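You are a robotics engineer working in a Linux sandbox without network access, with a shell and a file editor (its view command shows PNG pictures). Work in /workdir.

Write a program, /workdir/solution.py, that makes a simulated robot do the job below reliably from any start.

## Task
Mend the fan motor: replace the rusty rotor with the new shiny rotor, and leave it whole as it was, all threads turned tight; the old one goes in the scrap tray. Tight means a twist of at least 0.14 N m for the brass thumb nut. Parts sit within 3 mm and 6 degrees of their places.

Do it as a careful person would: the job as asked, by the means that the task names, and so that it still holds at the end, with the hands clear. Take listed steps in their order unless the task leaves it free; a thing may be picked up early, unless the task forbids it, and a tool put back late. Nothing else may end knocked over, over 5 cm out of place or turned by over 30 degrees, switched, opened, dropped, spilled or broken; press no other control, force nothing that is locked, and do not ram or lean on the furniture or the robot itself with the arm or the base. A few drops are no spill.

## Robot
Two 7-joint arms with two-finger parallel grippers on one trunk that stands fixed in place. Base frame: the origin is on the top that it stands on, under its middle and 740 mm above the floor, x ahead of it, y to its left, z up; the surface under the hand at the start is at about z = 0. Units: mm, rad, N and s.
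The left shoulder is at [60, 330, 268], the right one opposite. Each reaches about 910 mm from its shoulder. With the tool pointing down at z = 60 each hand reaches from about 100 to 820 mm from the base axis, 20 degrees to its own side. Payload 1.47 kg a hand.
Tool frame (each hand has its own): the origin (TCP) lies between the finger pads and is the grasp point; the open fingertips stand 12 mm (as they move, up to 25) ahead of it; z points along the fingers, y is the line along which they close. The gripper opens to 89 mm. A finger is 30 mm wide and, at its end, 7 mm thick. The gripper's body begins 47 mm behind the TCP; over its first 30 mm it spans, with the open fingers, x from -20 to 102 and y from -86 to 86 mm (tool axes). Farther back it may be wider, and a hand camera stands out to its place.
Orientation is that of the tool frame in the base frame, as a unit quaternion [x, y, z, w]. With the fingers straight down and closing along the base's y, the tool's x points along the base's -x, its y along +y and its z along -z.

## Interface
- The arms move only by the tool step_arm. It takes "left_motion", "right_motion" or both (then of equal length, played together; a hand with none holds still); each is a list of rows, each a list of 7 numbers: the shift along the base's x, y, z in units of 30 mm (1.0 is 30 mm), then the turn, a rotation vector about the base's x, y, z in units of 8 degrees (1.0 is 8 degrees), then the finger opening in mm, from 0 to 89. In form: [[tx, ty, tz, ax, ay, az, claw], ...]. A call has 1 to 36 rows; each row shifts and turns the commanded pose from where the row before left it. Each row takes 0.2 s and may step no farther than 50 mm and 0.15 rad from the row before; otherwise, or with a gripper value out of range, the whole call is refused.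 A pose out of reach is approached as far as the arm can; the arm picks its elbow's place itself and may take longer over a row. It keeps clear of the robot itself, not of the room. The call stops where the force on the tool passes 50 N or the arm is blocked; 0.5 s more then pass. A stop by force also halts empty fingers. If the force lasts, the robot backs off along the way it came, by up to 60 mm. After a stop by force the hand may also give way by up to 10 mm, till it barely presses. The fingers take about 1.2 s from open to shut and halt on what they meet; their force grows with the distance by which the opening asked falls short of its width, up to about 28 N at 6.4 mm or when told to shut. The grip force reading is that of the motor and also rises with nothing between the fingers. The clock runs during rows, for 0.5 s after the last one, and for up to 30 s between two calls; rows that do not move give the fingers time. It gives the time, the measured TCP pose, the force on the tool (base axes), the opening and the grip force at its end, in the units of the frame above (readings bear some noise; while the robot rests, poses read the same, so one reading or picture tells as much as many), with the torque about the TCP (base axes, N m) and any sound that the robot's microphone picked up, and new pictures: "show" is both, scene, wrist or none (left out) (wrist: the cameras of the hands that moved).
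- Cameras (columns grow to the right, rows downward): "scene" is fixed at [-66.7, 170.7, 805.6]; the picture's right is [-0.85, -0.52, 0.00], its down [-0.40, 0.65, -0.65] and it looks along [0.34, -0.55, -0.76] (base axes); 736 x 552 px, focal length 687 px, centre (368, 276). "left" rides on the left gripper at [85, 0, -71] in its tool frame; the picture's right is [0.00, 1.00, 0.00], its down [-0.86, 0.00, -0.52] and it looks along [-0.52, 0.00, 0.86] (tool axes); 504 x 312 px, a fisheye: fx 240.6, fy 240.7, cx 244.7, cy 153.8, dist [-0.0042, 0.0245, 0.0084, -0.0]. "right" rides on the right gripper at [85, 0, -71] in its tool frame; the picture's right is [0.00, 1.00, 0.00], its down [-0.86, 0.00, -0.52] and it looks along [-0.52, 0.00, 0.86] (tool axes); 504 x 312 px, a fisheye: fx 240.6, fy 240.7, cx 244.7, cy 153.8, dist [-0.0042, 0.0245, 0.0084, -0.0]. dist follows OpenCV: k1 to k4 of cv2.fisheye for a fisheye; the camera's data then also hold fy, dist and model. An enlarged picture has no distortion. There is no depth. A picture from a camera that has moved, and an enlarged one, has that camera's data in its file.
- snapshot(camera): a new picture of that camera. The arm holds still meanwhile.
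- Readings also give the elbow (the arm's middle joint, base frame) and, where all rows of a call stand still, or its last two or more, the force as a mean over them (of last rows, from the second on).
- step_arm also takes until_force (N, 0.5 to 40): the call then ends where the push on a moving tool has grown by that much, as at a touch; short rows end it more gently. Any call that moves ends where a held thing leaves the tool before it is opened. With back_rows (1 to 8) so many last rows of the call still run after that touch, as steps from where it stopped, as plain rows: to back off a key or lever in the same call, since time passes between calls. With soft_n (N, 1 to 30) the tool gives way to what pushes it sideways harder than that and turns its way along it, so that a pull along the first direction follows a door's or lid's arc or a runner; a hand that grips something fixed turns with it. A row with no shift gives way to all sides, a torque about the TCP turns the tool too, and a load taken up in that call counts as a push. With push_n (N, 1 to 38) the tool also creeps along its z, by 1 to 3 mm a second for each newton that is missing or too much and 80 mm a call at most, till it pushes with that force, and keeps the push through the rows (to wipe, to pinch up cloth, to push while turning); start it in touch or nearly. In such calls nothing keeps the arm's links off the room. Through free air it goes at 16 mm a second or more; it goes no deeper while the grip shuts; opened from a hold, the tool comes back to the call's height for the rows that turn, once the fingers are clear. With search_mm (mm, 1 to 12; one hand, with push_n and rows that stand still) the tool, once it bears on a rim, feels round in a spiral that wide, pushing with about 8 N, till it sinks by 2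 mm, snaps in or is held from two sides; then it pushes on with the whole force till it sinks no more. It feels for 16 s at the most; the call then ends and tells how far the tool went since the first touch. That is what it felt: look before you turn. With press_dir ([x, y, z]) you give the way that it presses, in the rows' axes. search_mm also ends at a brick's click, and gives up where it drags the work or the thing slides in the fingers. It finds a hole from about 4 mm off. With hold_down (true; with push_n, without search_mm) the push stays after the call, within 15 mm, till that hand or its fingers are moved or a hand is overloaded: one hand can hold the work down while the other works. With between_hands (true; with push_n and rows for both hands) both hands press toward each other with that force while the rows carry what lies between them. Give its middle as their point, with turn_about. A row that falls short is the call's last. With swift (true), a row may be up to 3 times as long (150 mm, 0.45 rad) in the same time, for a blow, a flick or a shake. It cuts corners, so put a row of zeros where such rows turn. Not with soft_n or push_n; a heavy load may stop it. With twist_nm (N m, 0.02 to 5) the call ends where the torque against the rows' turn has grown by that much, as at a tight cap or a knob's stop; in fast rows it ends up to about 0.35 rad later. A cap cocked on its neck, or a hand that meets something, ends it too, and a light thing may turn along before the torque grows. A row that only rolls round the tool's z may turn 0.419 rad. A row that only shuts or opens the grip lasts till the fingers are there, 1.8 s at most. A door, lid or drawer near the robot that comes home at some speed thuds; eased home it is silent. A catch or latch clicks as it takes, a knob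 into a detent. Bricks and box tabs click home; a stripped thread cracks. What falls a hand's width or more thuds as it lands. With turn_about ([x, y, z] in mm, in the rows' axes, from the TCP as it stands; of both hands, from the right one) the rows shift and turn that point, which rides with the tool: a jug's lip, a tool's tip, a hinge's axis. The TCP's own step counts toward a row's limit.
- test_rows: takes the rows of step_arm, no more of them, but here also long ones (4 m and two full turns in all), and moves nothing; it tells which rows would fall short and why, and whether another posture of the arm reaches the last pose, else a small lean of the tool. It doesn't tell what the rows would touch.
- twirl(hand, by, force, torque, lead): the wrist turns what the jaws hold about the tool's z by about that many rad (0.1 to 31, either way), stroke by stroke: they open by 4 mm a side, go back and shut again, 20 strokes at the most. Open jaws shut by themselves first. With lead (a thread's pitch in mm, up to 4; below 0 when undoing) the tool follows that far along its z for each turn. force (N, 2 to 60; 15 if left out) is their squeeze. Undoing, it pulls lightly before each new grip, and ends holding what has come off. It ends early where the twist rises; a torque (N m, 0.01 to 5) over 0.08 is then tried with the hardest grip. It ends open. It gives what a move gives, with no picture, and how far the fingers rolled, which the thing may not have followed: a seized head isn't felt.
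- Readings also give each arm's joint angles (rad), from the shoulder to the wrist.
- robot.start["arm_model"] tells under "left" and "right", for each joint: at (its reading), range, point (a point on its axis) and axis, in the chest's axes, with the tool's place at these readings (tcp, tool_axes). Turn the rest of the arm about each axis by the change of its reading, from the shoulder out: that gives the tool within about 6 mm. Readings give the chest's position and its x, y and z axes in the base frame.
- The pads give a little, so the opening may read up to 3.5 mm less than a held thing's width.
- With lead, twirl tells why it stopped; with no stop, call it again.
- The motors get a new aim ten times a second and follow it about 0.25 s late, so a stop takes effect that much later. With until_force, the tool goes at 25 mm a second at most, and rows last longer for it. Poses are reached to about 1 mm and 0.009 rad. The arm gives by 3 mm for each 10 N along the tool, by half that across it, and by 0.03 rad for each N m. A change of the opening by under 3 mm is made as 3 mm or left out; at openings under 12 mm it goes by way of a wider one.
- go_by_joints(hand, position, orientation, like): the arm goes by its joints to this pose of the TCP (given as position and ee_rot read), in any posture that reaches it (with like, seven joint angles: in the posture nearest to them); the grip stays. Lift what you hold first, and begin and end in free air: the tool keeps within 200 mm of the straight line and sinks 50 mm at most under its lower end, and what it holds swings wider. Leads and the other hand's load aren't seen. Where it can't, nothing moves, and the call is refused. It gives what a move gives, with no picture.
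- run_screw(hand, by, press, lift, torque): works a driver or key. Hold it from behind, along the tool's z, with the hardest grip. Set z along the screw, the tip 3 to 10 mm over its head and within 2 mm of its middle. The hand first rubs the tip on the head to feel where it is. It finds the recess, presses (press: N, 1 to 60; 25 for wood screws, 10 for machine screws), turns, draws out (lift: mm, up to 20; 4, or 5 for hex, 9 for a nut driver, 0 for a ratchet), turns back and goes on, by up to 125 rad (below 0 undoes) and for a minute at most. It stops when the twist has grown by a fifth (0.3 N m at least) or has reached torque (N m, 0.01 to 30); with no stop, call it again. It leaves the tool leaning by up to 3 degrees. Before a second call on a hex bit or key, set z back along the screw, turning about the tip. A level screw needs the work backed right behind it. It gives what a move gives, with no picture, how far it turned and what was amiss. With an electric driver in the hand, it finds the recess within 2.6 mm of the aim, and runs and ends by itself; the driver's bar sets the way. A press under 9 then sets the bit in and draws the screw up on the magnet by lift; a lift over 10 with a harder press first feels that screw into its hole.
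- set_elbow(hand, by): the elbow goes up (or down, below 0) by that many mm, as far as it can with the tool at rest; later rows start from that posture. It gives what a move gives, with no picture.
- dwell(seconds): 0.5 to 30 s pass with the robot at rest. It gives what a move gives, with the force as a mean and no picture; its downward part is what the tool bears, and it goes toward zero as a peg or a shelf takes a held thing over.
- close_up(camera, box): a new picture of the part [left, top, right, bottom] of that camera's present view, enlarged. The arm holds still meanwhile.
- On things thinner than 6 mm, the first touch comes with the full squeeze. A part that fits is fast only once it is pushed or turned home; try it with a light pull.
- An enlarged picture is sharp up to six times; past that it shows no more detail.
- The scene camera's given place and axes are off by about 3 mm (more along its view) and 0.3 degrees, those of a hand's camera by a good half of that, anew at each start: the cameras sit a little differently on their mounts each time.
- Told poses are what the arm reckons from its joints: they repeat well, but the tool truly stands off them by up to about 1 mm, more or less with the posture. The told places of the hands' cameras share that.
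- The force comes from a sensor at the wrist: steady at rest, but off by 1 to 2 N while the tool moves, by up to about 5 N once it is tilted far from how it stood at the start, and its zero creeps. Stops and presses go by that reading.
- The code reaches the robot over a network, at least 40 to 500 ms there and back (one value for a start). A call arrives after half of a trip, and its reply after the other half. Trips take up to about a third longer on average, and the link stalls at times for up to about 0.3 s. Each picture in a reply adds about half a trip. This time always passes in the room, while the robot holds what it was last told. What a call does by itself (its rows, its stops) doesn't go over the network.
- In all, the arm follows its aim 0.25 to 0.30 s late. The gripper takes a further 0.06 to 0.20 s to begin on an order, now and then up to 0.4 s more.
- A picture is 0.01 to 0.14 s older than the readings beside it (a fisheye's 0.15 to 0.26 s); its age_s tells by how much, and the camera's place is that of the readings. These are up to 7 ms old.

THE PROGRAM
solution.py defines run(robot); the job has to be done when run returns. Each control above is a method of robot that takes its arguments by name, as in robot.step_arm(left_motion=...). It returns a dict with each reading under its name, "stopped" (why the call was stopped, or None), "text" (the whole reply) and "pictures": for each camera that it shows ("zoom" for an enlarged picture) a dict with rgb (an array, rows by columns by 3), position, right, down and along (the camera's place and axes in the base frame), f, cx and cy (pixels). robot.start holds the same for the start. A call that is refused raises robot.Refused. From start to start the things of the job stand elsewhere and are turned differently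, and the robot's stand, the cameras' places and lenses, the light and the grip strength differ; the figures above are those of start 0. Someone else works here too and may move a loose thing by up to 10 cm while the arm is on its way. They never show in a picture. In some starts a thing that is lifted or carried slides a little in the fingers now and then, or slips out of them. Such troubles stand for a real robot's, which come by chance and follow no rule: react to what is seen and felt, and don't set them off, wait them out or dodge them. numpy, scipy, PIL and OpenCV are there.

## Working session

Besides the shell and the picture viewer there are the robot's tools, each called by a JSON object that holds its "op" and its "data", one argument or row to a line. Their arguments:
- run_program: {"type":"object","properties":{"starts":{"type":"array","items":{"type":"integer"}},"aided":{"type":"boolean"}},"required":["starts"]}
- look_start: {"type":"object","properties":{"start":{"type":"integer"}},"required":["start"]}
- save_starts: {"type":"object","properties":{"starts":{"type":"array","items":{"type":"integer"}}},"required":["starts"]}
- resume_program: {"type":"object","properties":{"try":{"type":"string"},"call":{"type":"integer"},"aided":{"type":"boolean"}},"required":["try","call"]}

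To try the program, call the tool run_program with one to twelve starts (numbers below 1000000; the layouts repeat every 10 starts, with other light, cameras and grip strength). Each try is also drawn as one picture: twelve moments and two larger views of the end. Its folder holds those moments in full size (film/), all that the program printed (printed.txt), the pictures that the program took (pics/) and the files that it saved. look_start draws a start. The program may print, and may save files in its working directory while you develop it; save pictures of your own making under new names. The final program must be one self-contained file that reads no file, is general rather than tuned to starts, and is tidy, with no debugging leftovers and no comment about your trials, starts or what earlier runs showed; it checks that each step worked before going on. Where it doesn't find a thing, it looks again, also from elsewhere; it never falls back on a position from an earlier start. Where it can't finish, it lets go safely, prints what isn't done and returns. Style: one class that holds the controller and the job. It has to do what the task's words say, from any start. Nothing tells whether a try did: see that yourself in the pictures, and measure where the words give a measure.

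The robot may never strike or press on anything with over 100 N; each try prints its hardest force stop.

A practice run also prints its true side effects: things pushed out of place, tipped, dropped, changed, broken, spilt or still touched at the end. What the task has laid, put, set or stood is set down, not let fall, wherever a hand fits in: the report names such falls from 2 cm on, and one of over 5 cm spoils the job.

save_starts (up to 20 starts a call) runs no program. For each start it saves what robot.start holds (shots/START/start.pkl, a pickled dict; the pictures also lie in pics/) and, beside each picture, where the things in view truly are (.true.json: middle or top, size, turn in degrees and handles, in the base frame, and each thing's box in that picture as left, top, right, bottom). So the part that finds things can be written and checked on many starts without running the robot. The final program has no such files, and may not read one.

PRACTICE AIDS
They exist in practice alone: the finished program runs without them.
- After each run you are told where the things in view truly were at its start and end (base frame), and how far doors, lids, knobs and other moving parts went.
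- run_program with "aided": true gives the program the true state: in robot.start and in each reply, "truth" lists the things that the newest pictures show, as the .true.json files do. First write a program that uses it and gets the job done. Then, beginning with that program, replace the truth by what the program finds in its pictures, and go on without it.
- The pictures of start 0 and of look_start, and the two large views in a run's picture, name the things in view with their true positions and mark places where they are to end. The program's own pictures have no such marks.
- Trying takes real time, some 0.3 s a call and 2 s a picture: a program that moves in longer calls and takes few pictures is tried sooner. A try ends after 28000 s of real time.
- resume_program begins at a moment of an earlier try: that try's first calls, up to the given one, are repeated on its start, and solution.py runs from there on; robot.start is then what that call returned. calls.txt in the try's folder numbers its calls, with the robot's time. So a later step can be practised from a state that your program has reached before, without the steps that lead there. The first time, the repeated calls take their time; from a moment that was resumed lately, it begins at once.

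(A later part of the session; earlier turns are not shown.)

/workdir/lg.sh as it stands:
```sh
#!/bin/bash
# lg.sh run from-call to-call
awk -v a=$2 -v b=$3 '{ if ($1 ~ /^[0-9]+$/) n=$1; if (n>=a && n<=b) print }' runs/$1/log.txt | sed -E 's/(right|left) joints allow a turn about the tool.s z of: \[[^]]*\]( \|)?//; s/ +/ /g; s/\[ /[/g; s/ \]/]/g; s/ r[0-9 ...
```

```bash
cd /workdir && ./lg.sh 015_start41 1 60 'close_up' 260 | cut -c1-260
```

```text
 1 go_b t3.5 [359.9 330.7 420.3] yaw0.1/tilt0.3 F [0. 0.2 0.1] T [-0.03 -0.01 0.] op 88.7 0.0 q3 -0.00 
 2 go_b t7.2 [360. -330.2 419.9] yaw-0.1/tilt0.0 F [-0.1 -0.4 0.1] T [0.06 -0.01 0.] op 88.7 0.0 q3 0.00 
 4 snapshot 
 5 snapshot 
 -> search arr42 [240. 0. 0.] (160 600) => ([188. -68. 0.] yaw88.0/tilt0.0 0.79)
 -> search arr42 [240. 0. 0.] (160 600) => ([188. -64. 0.] yaw88.0/tilt0.0 0.77)
 -> search arr42 [240. -68. 0.] (160 450) => ([188. -64. 0.] yaw88.0/tilt0.0 0.77)
 -> fit arr42 [188. -64. 0.] yaw88.0/tilt0.0 => ([187.63 -62.25 0.] yaw88.6/tilt0.0 0.76)
 -> search arr36 [240. -68. 0.] (160 450) => ([140. 148. 0.] yaw4.0/tilt0.0 0.86)
 -> fit arr36 [140. 148. 0.] yaw4.0/tilt0.0 => ([143.13 147.06 0.] yaw5.5/tilt0.0 0.81)
 -> search arr28 [240. -68. 0.] (160 450) => ([248. -380. 0.] yaw96.0/tilt0.0 1.00)
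 -> fit arr28 [248. -380. 0.] yaw96.0/tilt0.0 => ([248.17 -379.84 0.] yaw96.3/tilt0.0 0.71)
 6 go_b t12.1 [359.5 477.7 419.6] yaw26.1/tilt0.3 F [0.1 0.3 -0.2] T [-0.04 0.01 0.01] op 88.7 0.0 q3 -0.01 
== calibrate
 7 go_b t14.3 [186.7 -61.8 230.2] yaw64.7/tilt0.3 F [0. -0.3 0.5] T [0.06 0. 0.01] op 88.7 0.0 q3 0.03 
 10 step4 t17.6 [187.8 -62.2 229.7] yaw-10.8/tilt0.1 F [0. -0.2 0.3] T [0.03 0. 0.] op 88.7 0.0 q3 0.28 
 13 step7 t21.4 [187.2 -62.1 229.7] yaw139.8/tilt0.1 F [0.3 -0.1 0.1] T [0.02 0.04 0.] op 88.7 0.1 q3 -0.22 
 -> search arr174 [187.63 -62.25 0.] 25 => ([190.63 -62.25 0.] yaw88.6/tilt0.0 0.86)
 -> search arr174 [187.63 -62.25 0.] 25 => ([189.13 -62.25 0.] yaw88.6/tilt0.0 0.87)
 -> search arr174 [187.63 -62.25 0.] 25 => ([190.63 -59.25 0.] yaw88.6/tilt0.0 0.86)
 -> fit arr174 [190.13 -61.25 0.] yaw88.6/tilt0.0 => ([189.43 -60.69 0.] yaw88.9/tilt0.0 0.84)
== study_rest
== visit_rest
 16 step2 t24.7 [187.2 -62.8 280.1] yaw139.4/tilt0.2 F [0. -0.3 0.2] T [0.04 0. 0.] op 88.7 0.1 q3 -0.20 
 17 go_b t27.0 [142.9 147.4 280.4] yaw80.3/tilt0.1 F [0.1 -0.3 -0.3] T [0.05 0.02 0.] op 88.7 0.0 q3 -0.00 
 -> fit arr36 [143.13 147.06 0.] yaw5.5/tilt0.0 => ([143.35 150.98 0.] yaw5.7/tilt0.0 0.86)
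 -> search arr40 [94.08 90.8 12.] 8 => ([95.58 87.8 12.] yaw0.0/tilt0.0 0.01)
 -> search arr40 [83.17 200.26 12.] 8 => ([83.17 206.26 12.] yaw0.0/tilt0.0 0.03)
 -> search arr40 [203.53 101.71 12.] 8 => ([203.53 103.21 12.] yaw0.0/tilt0.0 0.93)
 -> search arr40 [192.63 211.17 12.] 8 => ([200.13 212.67 12.] yaw0.0/tilt0.0 0.09)
 -> search arr12 [94.08 90.8 0.] 6 => ([90.08 94.8 0.] yaw0.0/tilt0.0 0.20)
 -> search arr12 [83.17 200.26 0.] 6 => ([88.17 196.26 0.] yaw0.0/tilt0.0 0.20)
 -> search arr12 [192.63 211.17 0.] 6 => ([191.63 210.17 0.] yaw0.0/tilt0.0 1.00)
== choose_spot spacer
 21 test every row is in reach
 -> choose_spot => ([263.35 262.98 0.] yaw155.6/tilt0.0 131.07)
== choose_spot cover
 22 test every row is in reach
 -> choose_spot => ([239.35 -201.02 0.] yaw60.2/tilt0.0 35.72)
== choose_spot first nut
 23 test right hand would fall short: row 1, 2 (row 1: the arm would meet the other arm; short by 161.0 mm and 2.059 rad; another posture of the arm reaches the last pos
 24 test right hand would fall short: row 1, 2 (row 1: the arm would meet the other arm; short by 156.0 mm and 1.536 rad; another posture of the arm reaches the last pos
 25 test right hand would fall short: row 1, 2 (row 1: the arm would meet the other arm; short by 145.0 mm and 0.07 rad; no clear posture reaches the last pose from here
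 26 test right hand would fall short: row 1, 2 (row 1: the arm would meet the other arm; short by 153.0 mm and 1.536 rad; another posture of the arm reaches the last pos
 27 test right hand would fall short: row 1, 2 (row 1: the arm would meet the other arm; short by 142.0 mm and 0.052 rad; no clear posture reaches the last pose from her
 28 test right hand would fall short: row 1, 2 (row 1: the arm would meet the other arm; short by 149.0 mm and 1.518 rad; no clear posture reaches the last pose from her
 29 test right hand would fall short: row 1, 2 (row 1: the arm would meet the other arm; short by 160.0 mm and 0.332 rad; another posture of the arm reaches the last pos
 30 test right hand would fall short: row 1, 2 (row 1: the arm would meet the other arm; short by 157.0 mm and 0.367 rad; another posture of the arm reaches the last pos
 31 test right hand would fall short: row 1, 2 (row 1: the arm would meet the other arm; short by 145.0 mm and 0.733 rad; another posture of the arm reaches the last pos
 32 test right hand would fall short: row 1, 2 (row 1: the arm would meet the other arm; short by 172.0 mm and 2.059 rad; another posture of the arm reaches the last pos
 33 test right hand would fall short: row 1, 2 (row 1: the arm would meet the other arm; short by 154.0 mm and 0.367 rad; another posture of the arm reaches the last pos
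 34 test right hand would fall short: row 1, 2 (row 1: the arm would meet the other arm; short by 168.0 mm and 2.059 rad; another posture of the arm reaches the last pos
 35 test right hand would fall short: row 1, 2 (row 1: the arm would meet the other arm; short by 151.0 mm and 0.384 rad; another posture of the arm reaches the last pos
 36 test right hand would fall short: row 1, 2 (row 1: the arm would meet the other arm; short by 163.0 mm and 1.536 rad; another posture of the arm reaches the last pos
 37 test right hand would fall short: row 1, 2 (row 1: the arm would meet the other arm; short by 153.0 mm and 0.07 rad; no clear posture reaches the last pose from here
 38 test right hand would fall short: row 1, 2 (row 1: the arm would meet the other arm; short by 159.0 mm and 1.536 rad; another posture of the arm reaches the last pos
 39 test right hand would fall short: row 1, 2 (row 1: the arm would meet the other arm; short by 156.0 mm and 1.518 rad; no clear posture reaches the last pose from her
 40 test right hand would fall short: row 1, 2 (row 1: the arm would meet the other arm; short by 168.0 mm and 0.367 rad; another posture of the arm reaches the last pos
 41 test right hand would fall short: row 1, 2 (row 1: the arm would meet the other arm; short by 165.0 mm and 0.367 rad; another posture of the arm reaches the last pos
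 42 test right hand would fall short: row 1, 2 (row 1: the arm would meet the other arm; short by 166.0 mm and 0.087 rad; another posture of the arm reaches the last pos
 43 test right hand would fall short: row 1, 2 (row 1: the arm would meet the other arm; short by 161.0 mm and 0.384 rad; another posture of the arm reaches the last pos
 44 test right hand would fall short: row 1, 2 (row 1: the arm would meet the other arm; short by 164.0 mm and 0.07 rad; no clear posture reaches the last pose from here
 45 test right hand would fall short: row 1, 2 (row 1: the arm would meet the other arm; short by 158.0 mm and 0.384 rad; another posture of the arm reaches the last pos
 46 test right hand would fall short: row 1, 2 (row 1: the arm would meet the other arm; short by 161.0 mm and 0.07 rad; no clear posture reaches the last pose from here
 47 test right hand would fall short: row 1, 2 (row 1: the arm would meet the other arm; short by 164.0 mm and 1.518 rad; no clear posture reaches the last pose from her
 48 test right hand would fall short: row 1, 2 (row 1: the arm would meet the other arm; short by 172.0 mm and 0.367 rad; another posture of the arm reaches the last pos
 49 test right hand would fall short: row 1, 2 (row 1: the arm would meet the other arm; short by 169.0 mm and 0.384 rad; another posture of the arm reaches the last pos
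 50 test right hand would fall short: row 1, 2 (row 1: the arm would meet the other arm; short by 170.0 mm and 0.07 rad; no clear posture reaches the last pose from here
 51 test right hand would fall short: row 1, 2 (row 1: the arm would meet the other arm; short by 166.0 mm and 0.384 rad; another posture of the arm reaches the last pos
 52 test right hand would fall short: row 1, 2 (row 1: the arm would meet the other arm; short by 167.0 mm and 0.07 rad; no clear posture reaches the last pose from here
 53 test right hand would fall short: row 1, 2 (row 1: the arm would meet the other arm; short by 172.0 mm and 1.518 rad; no clear posture reaches the last pose from her
 54 test right hand would fall short: row 1, 2 (row 1: the arm would meet the other arm; short by 178.0 mm and 0.384 rad; another posture of the arm reaches the last pos
 55 test right hand would fall short: row 1, 2 (row 1: the arm would meet the other arm; short by 178.0 mm and 0.07 rad; no clear posture reaches the last pose from here
 56 test right hand would fall short: row 1, 2 (row 1: the arm would meet the other arm; short by 174.0 mm and 0.384 rad; another posture of the arm reaches the last pos
 57 test right hand would fall short: row 1, 2 (row 1: the arm would meet the other arm; short by 176.0 mm and 0.07 rad; no clear posture reaches the last pose from here
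Traceback (most recent call last):
 File "solution.py", line 949, in run
 try: p.job.run()
 ~~~~~~~~~^^
 File "solution.py", line 856, in run
 self.study_rest()
 ~~~~~~~~~~~~~~~^^
 File "solution.py", line 926, in g
 out = fn(*a, **k)
 File "solution.py", line 528, in study_rest
 part.spot = self.choose_spot(part)
 ~~~~~~~~~~~~~~~~^^^^^^
 File "solution.py", line 926, in g
 out = fn(*a, **k)
 File "solution.py", line 588, in choose_spot
 raise RuntimeError(f'there is no room to put the {part.name} down')
RuntimeError: there is no room to put the first nut down
```

```bash
cd /workdir && wc -l src/*.py && cat mk.sh && sed -n 1,330p src/main.py
```

```text
   76 src/dev.py
  876 src/main.py
  837 src/main_v1.py
  169 src/vis.py
 1958 total
#!/bin/bash
cd /workdir
if [ "$1" = final ]; then cp src/main.py solution.py; else cat src/main.py src/dev.py > solution.py; fi
python -m py_compile solution.py && wc -l solution.py
"""Mends the fan motor: swaps the rusty rotor for the shiny one and closes the motor again.

One hand does the work and finds every part with its own camera, by fitting edge models.
Lengths are in mm, headings in degrees; a part's frame has its origin under its middle.
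"""
from types import SimpleNamespace

import cv2
import numpy as np
from scipy.optimize import least_squares
from scipy.spatial import KDTree
from scipy.spatial.transform import Rotation

UP = np.array([0.0, 0.0, 1.0])


def turn(rotvec):
    return Rotation.from_rotvec(rotvec).as_matrix()


def rotvec_of(rot):
    return Rotation.from_matrix(rot).as_rotvec()


def yawed(degrees):
    return turn(UP * np.radians(degrees))


def yaw_of(rot):
    return np.degrees(np.arctan2(rot[1, 0], rot[0, 0]))


def wrap(degrees, period=360):
    return (degrees + period / 2) % period - period / 2


def pointing_down(heading):
    """The tool's orientation with its fingers down and its camera toward the heading."""
    return yawed(heading) @ np.diag([1.0, -1.0, -1.0])


def at_height(place, z):
    return np.array([place[0], place[1], z], float)


def apart(a, b):
    return np.hypot(a[0] - b[0], a[1] - b[1])


# ---------------------------------------------------------------------------------------------
# Edge models

def ring(radius, z, colour, wall=0.0, count=32, at=(0, 0)):
    """Edge points of a circle: x, y, z, outward normal, height of the wall below it, contrast."""
    angles = (np.arange(count) + 0.5) * 2 * np.pi / count
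    return np.array([[at[0] + radius * c, at[1] + radius * s, z, c, s, wall, *colour]
                     for c, s in zip(np.cos(angles), np.sin(angles))])


def box(length, width, z, colour, wall=0.0, count=(12, 9), at=(0, 0), yaw=0):
    """Edge points of a rectangle, in the form that ring gives."""
    along, across = ((np.arange(n) + 1) / (n + 1) - 0.5 for n in count)
    sides = [[t * length, sign * width / 2, 0, sign] for sign in (-1, 1) for t in along]
    sides += [[sign * length / 2, t * width, sign, 0] for sign in (-1, 1) for t in across]
    rot = yawed(yaw)[:2, :2]
    return np.array([[*rot @ np.add(side[:2], at), z, *rot @ side[2:], wall, *colour] for side in sides])


def shifted(shape, offset):
    return shape + np.r_[offset, np.zeros(6)]


# Contrasts: weights on the relative red, green and blue inside an edge against outside it.
DARK, PALE, WOOD = (-0.33, -0.33, -0.33), (-1, 0, 1.3), (1.5, -0.5, -1.5)
BLUE, BRASS, RED = (-1, 0, 1), (0, 1, -1), (1, -1, 0)

STUD_OFFSET, STUD_TOP, SHAFT_TOP = 48, 125, 165
NUT_SEAT, COVER_SEAT, SPACER_SEAT, ROTOR_SEAT = 115, 90, 95, 40
REST_TOP, REST_HALF, SOCKET_OFFSET, SOCKET_SEAT, TRAY_FLOOR = 10, 100, 55, 12, 4

PLATE = box(159.4, 119.2, 10.5, BLUE, wall=10)
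REST = box(2 * REST_HALF, 2 * REST_HALF, REST_TOP, WOOD, wall=10, count=(9, 9))
SOCKET = ring(4.5, 30, DARK, count=12)
TRAY = box(180, 130, 32, RED, wall=32, count=(8, 6))
NUT = np.vstack([ring(10.75, 14.5, BRASS, wall=9), ring(2.8, 14.5, DARK, count=10)])
SLOTS = np.vstack([box(13.9, 5.9, 25.2, DARK, count=(3, 1), at=(24, 0), yaw=yaw) for yaw in range(30, 360, 60)])
EARS = np.vstack([ring(radius, 25, colour, count=10, at=(x, 0))
                  for x in (-STUD_OFFSET, STUD_OFFSET) for radius, colour in ((7.5, PALE), (3.4, DARK))])
COVER = np.vstack([SLOTS, EARS, ring(7.3, 42.3, BRASS, count=12)])
SPACER = np.vstack([ring(7.9, 16, PALE, wall=16, count=24), ring(4.7, 16, DARK, count=12)])
ROTOR = ring(21.8, 51.5, PALE, count=40)
LYING_ROTOR = box(32, 42, 26, BRASS, count=(5, 6))
MOTOR = np.vstack([PLATE, shifted(SLOTS, (0, 0, COVER_SEAT)),
                   *(shifted(NUT, (x, 0, NUT_SEAT)) for x in (-STUD_OFFSET, STUD_OFFSET))])


# ---------------------------------------------------------------------------------------------
# Vision. A view is a picture with its camera; its mount is the measured error of the camera's
# told place and axes.

def make_view(picture, mount):
    return SimpleNamespace(cam=picture, mount=mount, rgb=picture['rgb'].astype(np.float32) + 12,
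                           eye=np.array(picture['position'], float),
                           axes=np.array([picture[key] for key in ('right', 'down', 'along')], float))


def project(view, points, mount=None):
    cam, mount = view.cam, view.mount if mount is None else mount
    local = ((points - view.eye) @ view.axes.T - mount[:3]) @ turn(mount[3:])
    if cam.get('model') == 'fisheye':
        off = np.maximum(np.hypot(local[..., 0], local[..., 1]), 1e-6)
        angle = np.arctan2(off, local[..., 2])
        scale = angle * np.polyval([*cam['dist'][::-1], 1], angle ** 2) / off
    else:
        scale = 1 / np.maximum(local[..., 2], 1e-6)
    return local[..., :2] * (scale * cam['f'])[..., None] + [cam['cx'], cam['cy']]


def colours(view, points):
    """The colours at a two-dimensional array of points, NaN outside the picture."""
    pixels = (project(view, points) - 0.5).astype(np.float32)
    return cv2.remap(view.rgb, pixels, None, cv2.INTER_LINEAR, borderValue=(np.nan,) * 3)


def level_grid(centre, half, step):
    axes = [c + step * np.arange(-h, h + 1) for c, h in zip(centre, half)]
    return np.stack(np.broadcast_arrays(axes[0][:, None], axes[1], centre[2]), -1)


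def search(view, shape, centre, reach, step, yaws=(0,)):
    """Finds the best match of an upright shape at the centre's height: place, turn and score."""
    pad = int(np.hypot(shape[:, 0], shape[:, 1]).max() / step) + 4
    half = (np.broadcast_to(reach, 2) / step).astype(int)
    grid, layers = level_grid(centre, half + pad, step), {}

    def window(array, offset):
        i, j = np.round(offset / step).astype(int) + pad
        return array[i:i + 2 * half[0] + 1, j:j + 2 * half[1] + 1]

    def contrast(point, normal, z, colour):
        key = (z, *colour)
        if key not in layers:
            layers[key] = np.log(colours(view, grid + z * UP)) @ colour.astype(np.float32)
        return window(layers[key], point - 1.3 * step * normal) - window(layers[key], point + 1.3 * step * normal)

    places, scores = window(grid, np.zeros(2)), []
    for yaw in yaws:
        rot, total = yawed(yaw)[:2, :2], 0
        for edge in shape:
            point, normal = rot @ edge[:2], rot @ edge[3:5]
            value = contrast(point, normal, edge[2], edge[6:])
            if edge[5]:
                facing = places[..., :2] @ normal < (view.eye[:2] - point) @ normal
                value = np.where(facing, contrast(point, normal, edge[2] - edge[5], edge[6:]), value)
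            total = total + np.nan_to_num(np.clip(value / 0.3, -0.5, 1))
        scores.append(total / len(shape))
    k, i, j = np.unravel_index(np.argmax(scores), np.shape(scores))
    return places[i, j].copy(), yawed(yaws[k]), float(scores[k][i, j])


def edges(view, shape, place, rot, mount, reach):
    """Seeks each of a shape's edges within reach along its normal.

    Gives the model points that found one, the pixels found, the vectors that turn a pixel error
    into millimetres across the edge, and the share of the model that lies in the picture.
    """
    view = SimpleNamespace(**{**vars(view), 'mount': mount})
    points, normals = shape[:, :3].copy(), np.c_[shape[:, 3:5], np.zeros(len(shape))]
    facing = np.sum(((view.eye - place) @ rot - points) * normals, 1) > 0
    points[:, 2] -= facing * shape[:, 5]
    world, outward = place + points @ rot.T, normals @ rot.T
    sideways, pixel = np.cross(rot[:, 2], outward), project(view, world)
    stretch = np.stack([project(view, world + way) - pixel for way in (outward, sideways)], -1)
    gauge = np.linalg.pinv(stretch)[:, 0]
    step = np.median(np.linalg.norm(gauge, axis=1)) / 2
    shifts = np.arange(-int(reach / step) - 8, int(reach / step) + 9) * step
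    line = world[:, None] + shifts[:, None] * outward[:, None]
    profile = sum(colours(view, line + k * step * sideways[:, None]) for k in (-3, 0, 3))
    seen = np.isfinite(profile).all((1, 2))
    profile, shifts, each = np.nan_to_num(profile, nan=1), shifts[5:-5], np.arange(len(shape))
    inner, outer = (sum(profile[:, k:k + len(shifts)] for k in ks) for ks in (range(5), range(6, 11)))
    value = np.sum(2 * (inner - outer) / (inner + outer) * shape[:, None, 6:], -1)
    peak = (value >= np.roll(value, 1, 1)) & (value > np.roll(value, -1, 1))
    best = np.argmax((peak * np.tanh(value / 0.4) / (1 + (shifts / reach) ** 2))[:, 3:-3], 1) + 3
    good = seen & peak[each, best] & (value[each, best] > 0.1)
    near = best[:, None] + np.arange(-3, 4)
    jump = (inner - outer)[each[:, None], near]
    weight = np.sum(jump * jump[:, 3:4], -1)
    weight = np.maximum(weight - 0.75 * weight.max(1, keepdims=True), 1e-9)
    shift = np.sum(weight * shifts[near], 1) / weight.sum(1)
    return points[good], project(view, world + shift[:, None] * outward)[good], gauge[good], seen.mean()


def fit(views, shape, place, rot, slack, reach, mount_slack=(0,) * 6):
    """Fits a shape's pose to its edges in the views.

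    slack is how far the pose may be off, in mm and rad along the shape's own axes; mount_slack is
    the same for the camera. Gives the pose, the mount and the share of the edges that agree.
    """
    spread = np.r_[slack, mount_slack]
    free = spread > 0

    def unpack(values):
        change = np.zeros(len(spread))
        change[free] = values * spread[free]
        return place + rot @ change[:3], rot @ turn(change[3:6]), views[0].mount + change[6:]

    def errors(values):
        now_place, now_rot, mount = unpack(values)
        return np.concatenate([np.sum((project(view, now_place + points @ now_rot.T, mount) - pixels) * gauge, 1)
                               for view, (points, pixels, gauge, _) in zip(views, found)])

    values = np.zeros(free.sum())
    distance = np.linalg.norm(place + rot @ shape[:, :3].mean(0) - views[0].eye)
    grain = max(0.15, 0.5 * distance / views[0].cam['f'])
    for width in (reach, reach / 2, reach / 4, 0):
        width = max(width, 4 * grain)
        found = [edges(view, shape, *unpack(values), width) for view in views]
        for _ in range(4):
            error = errors(values)
            slope = np.array([errors(values + 1e-3 * unit) - error for unit in np.eye(len(values))]) / 1e-3
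            weighted = slope / (1 + (4 * error / width) ** 2) / grain ** 2
            values -= np.linalg.solve(weighted @ slope.T + np.eye(len(values)), weighted @ error + values)
    seen = max(sum(f[3] for f in found), 0.6 * len(views)) * len(shape)
    return (*unpack(values), np.sum(np.abs(errors(values)) < 3 * grain) / seen)


def clutter(views, centre, reach):
    """Points of the table around the centre that have the colour of wood in none of the views."""
    step, bare = 6, False
    grid = level_grid(at_height(centre, 0), np.array(reach) // step, step)
    for view in views:
        red, green, blue = cv2.blur(np.log(colours(view, grid)), (2, 2)).transpose(2, 0, 1)
        warmth, redness, light = (c - np.nanpercentile(c, 60) for c in (red - blue, red - green, red))
        wood = (warmth > -0.15) & (warmth < 0.8) & (redness < 0.45) & (light > -0.7)
        bare = bare | cv2.erode(wood.astype(np.uint8), np.ones((3, 3), np.uint8))
    return grid[bare == 0]


# ---------------------------------------------------------------------------------------------
# The job

def make_part(name, shape, grip, width, opening, height, entry, discs):
    """A part's measures and state.

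    grip is the TCP's height over its foot, entry the height over its seat at which it is clear of
    the motor; discs (x, radius) cover its footprint. spot is where it waits: place, turn, heading.
    """
    return SimpleNamespace(name=name, shape=shape, grip=grip, width=width, opening=opening, height=height,
                           entry=entry, discs=discs, radius=max(abs(x) + radius for x, radius in discs),
                           place=None, rot=np.eye(3), seat=None, spot=None, in_motor=True)


class FanMotorJob:
    TRAVEL_HEIGHT = 280
    LOOK_HEIGHT = SHAFT_TOP + 32    # the fingertips just clear the shaft
    NEAREST, FARTHEST = 220, 680    # reach from the shoulder at table height
    ROLL_ROW = 23.5                 # degrees in a row that only rolls
    PITCH = 1.0                     # of the studs' thread
    PRELOAD = 1.0                   # mm by which the hand leads a nut that it turns
    TIGHT = 0.14                    # N m

    def __init__(self, robot):
        self.robot, self.reply = robot, robot.start
        self.hand = self.aim = self.held = self.hold = None
        self.claw, self.steady, self.mount = 89, True, np.zeros(6)
        self.motor = self.rest = self.tray = self.socket = self.clutter = None
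        self.nuts = [make_part(f'{which} nut', NUT, 28, 21.6, 32, 15, 10, [(0, 11)]) for which in ('first', 'second')]
        self.cover = make_part('cover', COVER, 55, 23.5, 40, 42, 56, [(0, 38), (-STUD_OFFSET, 8), (STUD_OFFSET, 8)])
        self.spacer = make_part('spacer', SPACER, 31.4, 15.4, 28, 16, 70, [(0, 8)])
        self.old_rotor = make_part('rusty rotor', None, 115, 7.8, 26, 125, 56, [(0, 22)])
        self.new_rotor = make_part('shiny rotor', ROTOR, 115, 7.8, 26, 125, 56, [(0, 22)])

    # ---- readings

    def use(self, hand):
        self.hand = hand
        self.aim = self.pose()

    def reading(self, name):
        return np.array(self.reply[f'{self.hand}_{name}'], float)

    def pose(self):
        return self.reading('position'), Rotation.from_quat(self.reading('ee_rot')).as_matrix()

    def shoulder(self, hand=None):
        return at_height(self.robot.start['arm_model'][hand or self.hand]['point'][0], 0)

    def outward(self, place):
        """The heading from the shoulder to the place: with it the wrist is in the middle of its range."""
        way = place - self.shoulder()
        return np.degrees(np.arctan2(way[1], way[0]))

    def gripping(self, part):
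        return abs(self.reading('opening') - part.width) < 2.5

    def note(self, reply, aim=None):
        """Takes in the reply to a move; aim is the commanded pose, where it is not the measured one."""
        self.reply, self.steady = reply, False
        self.aim = aim or self.pose()
        if self.held and not self.gripping(self.held):
            raise LookupError(f'the {self.held.name} slipped out of the fingers')

    # ---- motion

    def row(self, shift=(0, 0, 0), rotvec=(0, 0, 0)):
        return [*map(float, np.divide(shift, 30)), *map(float, np.degrees(rotvec) / 8), self.claw]

    def claw_row(self, opening):
        self.claw = opening
        return self.row()

    def roll_rows(self, degrees):
        count = int(abs(degrees) / self.ROLL_ROW) + 1
        return [self.row(rotvec=UP * np.radians(degrees) / count)] * count

    def play(self, rows, **guards):
        """Runs rows on the working hand; tells whether they were stopped."""
        for first in range(0, len(rows), 36):
            batch, (place, rot) = rows[first:first + 36], self.aim
            for row in np.array(batch):
                place, rot = place + 30 * row[:3], turn(np.radians(8 * row[3:6])) @ rot
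            reply = self.robot.step_arm(**{f'{self.hand}_motion': batch}, **guards)
            diverted = reply['stopped'] or 'out of reach' in reply['text'] or 'push_n' in guards
            self.note(reply, None if diverted else (place, rot))
            if reply['stopped']:
                return True
        return False

    def move(self, place, rot=None, pace=45, **guards):
```

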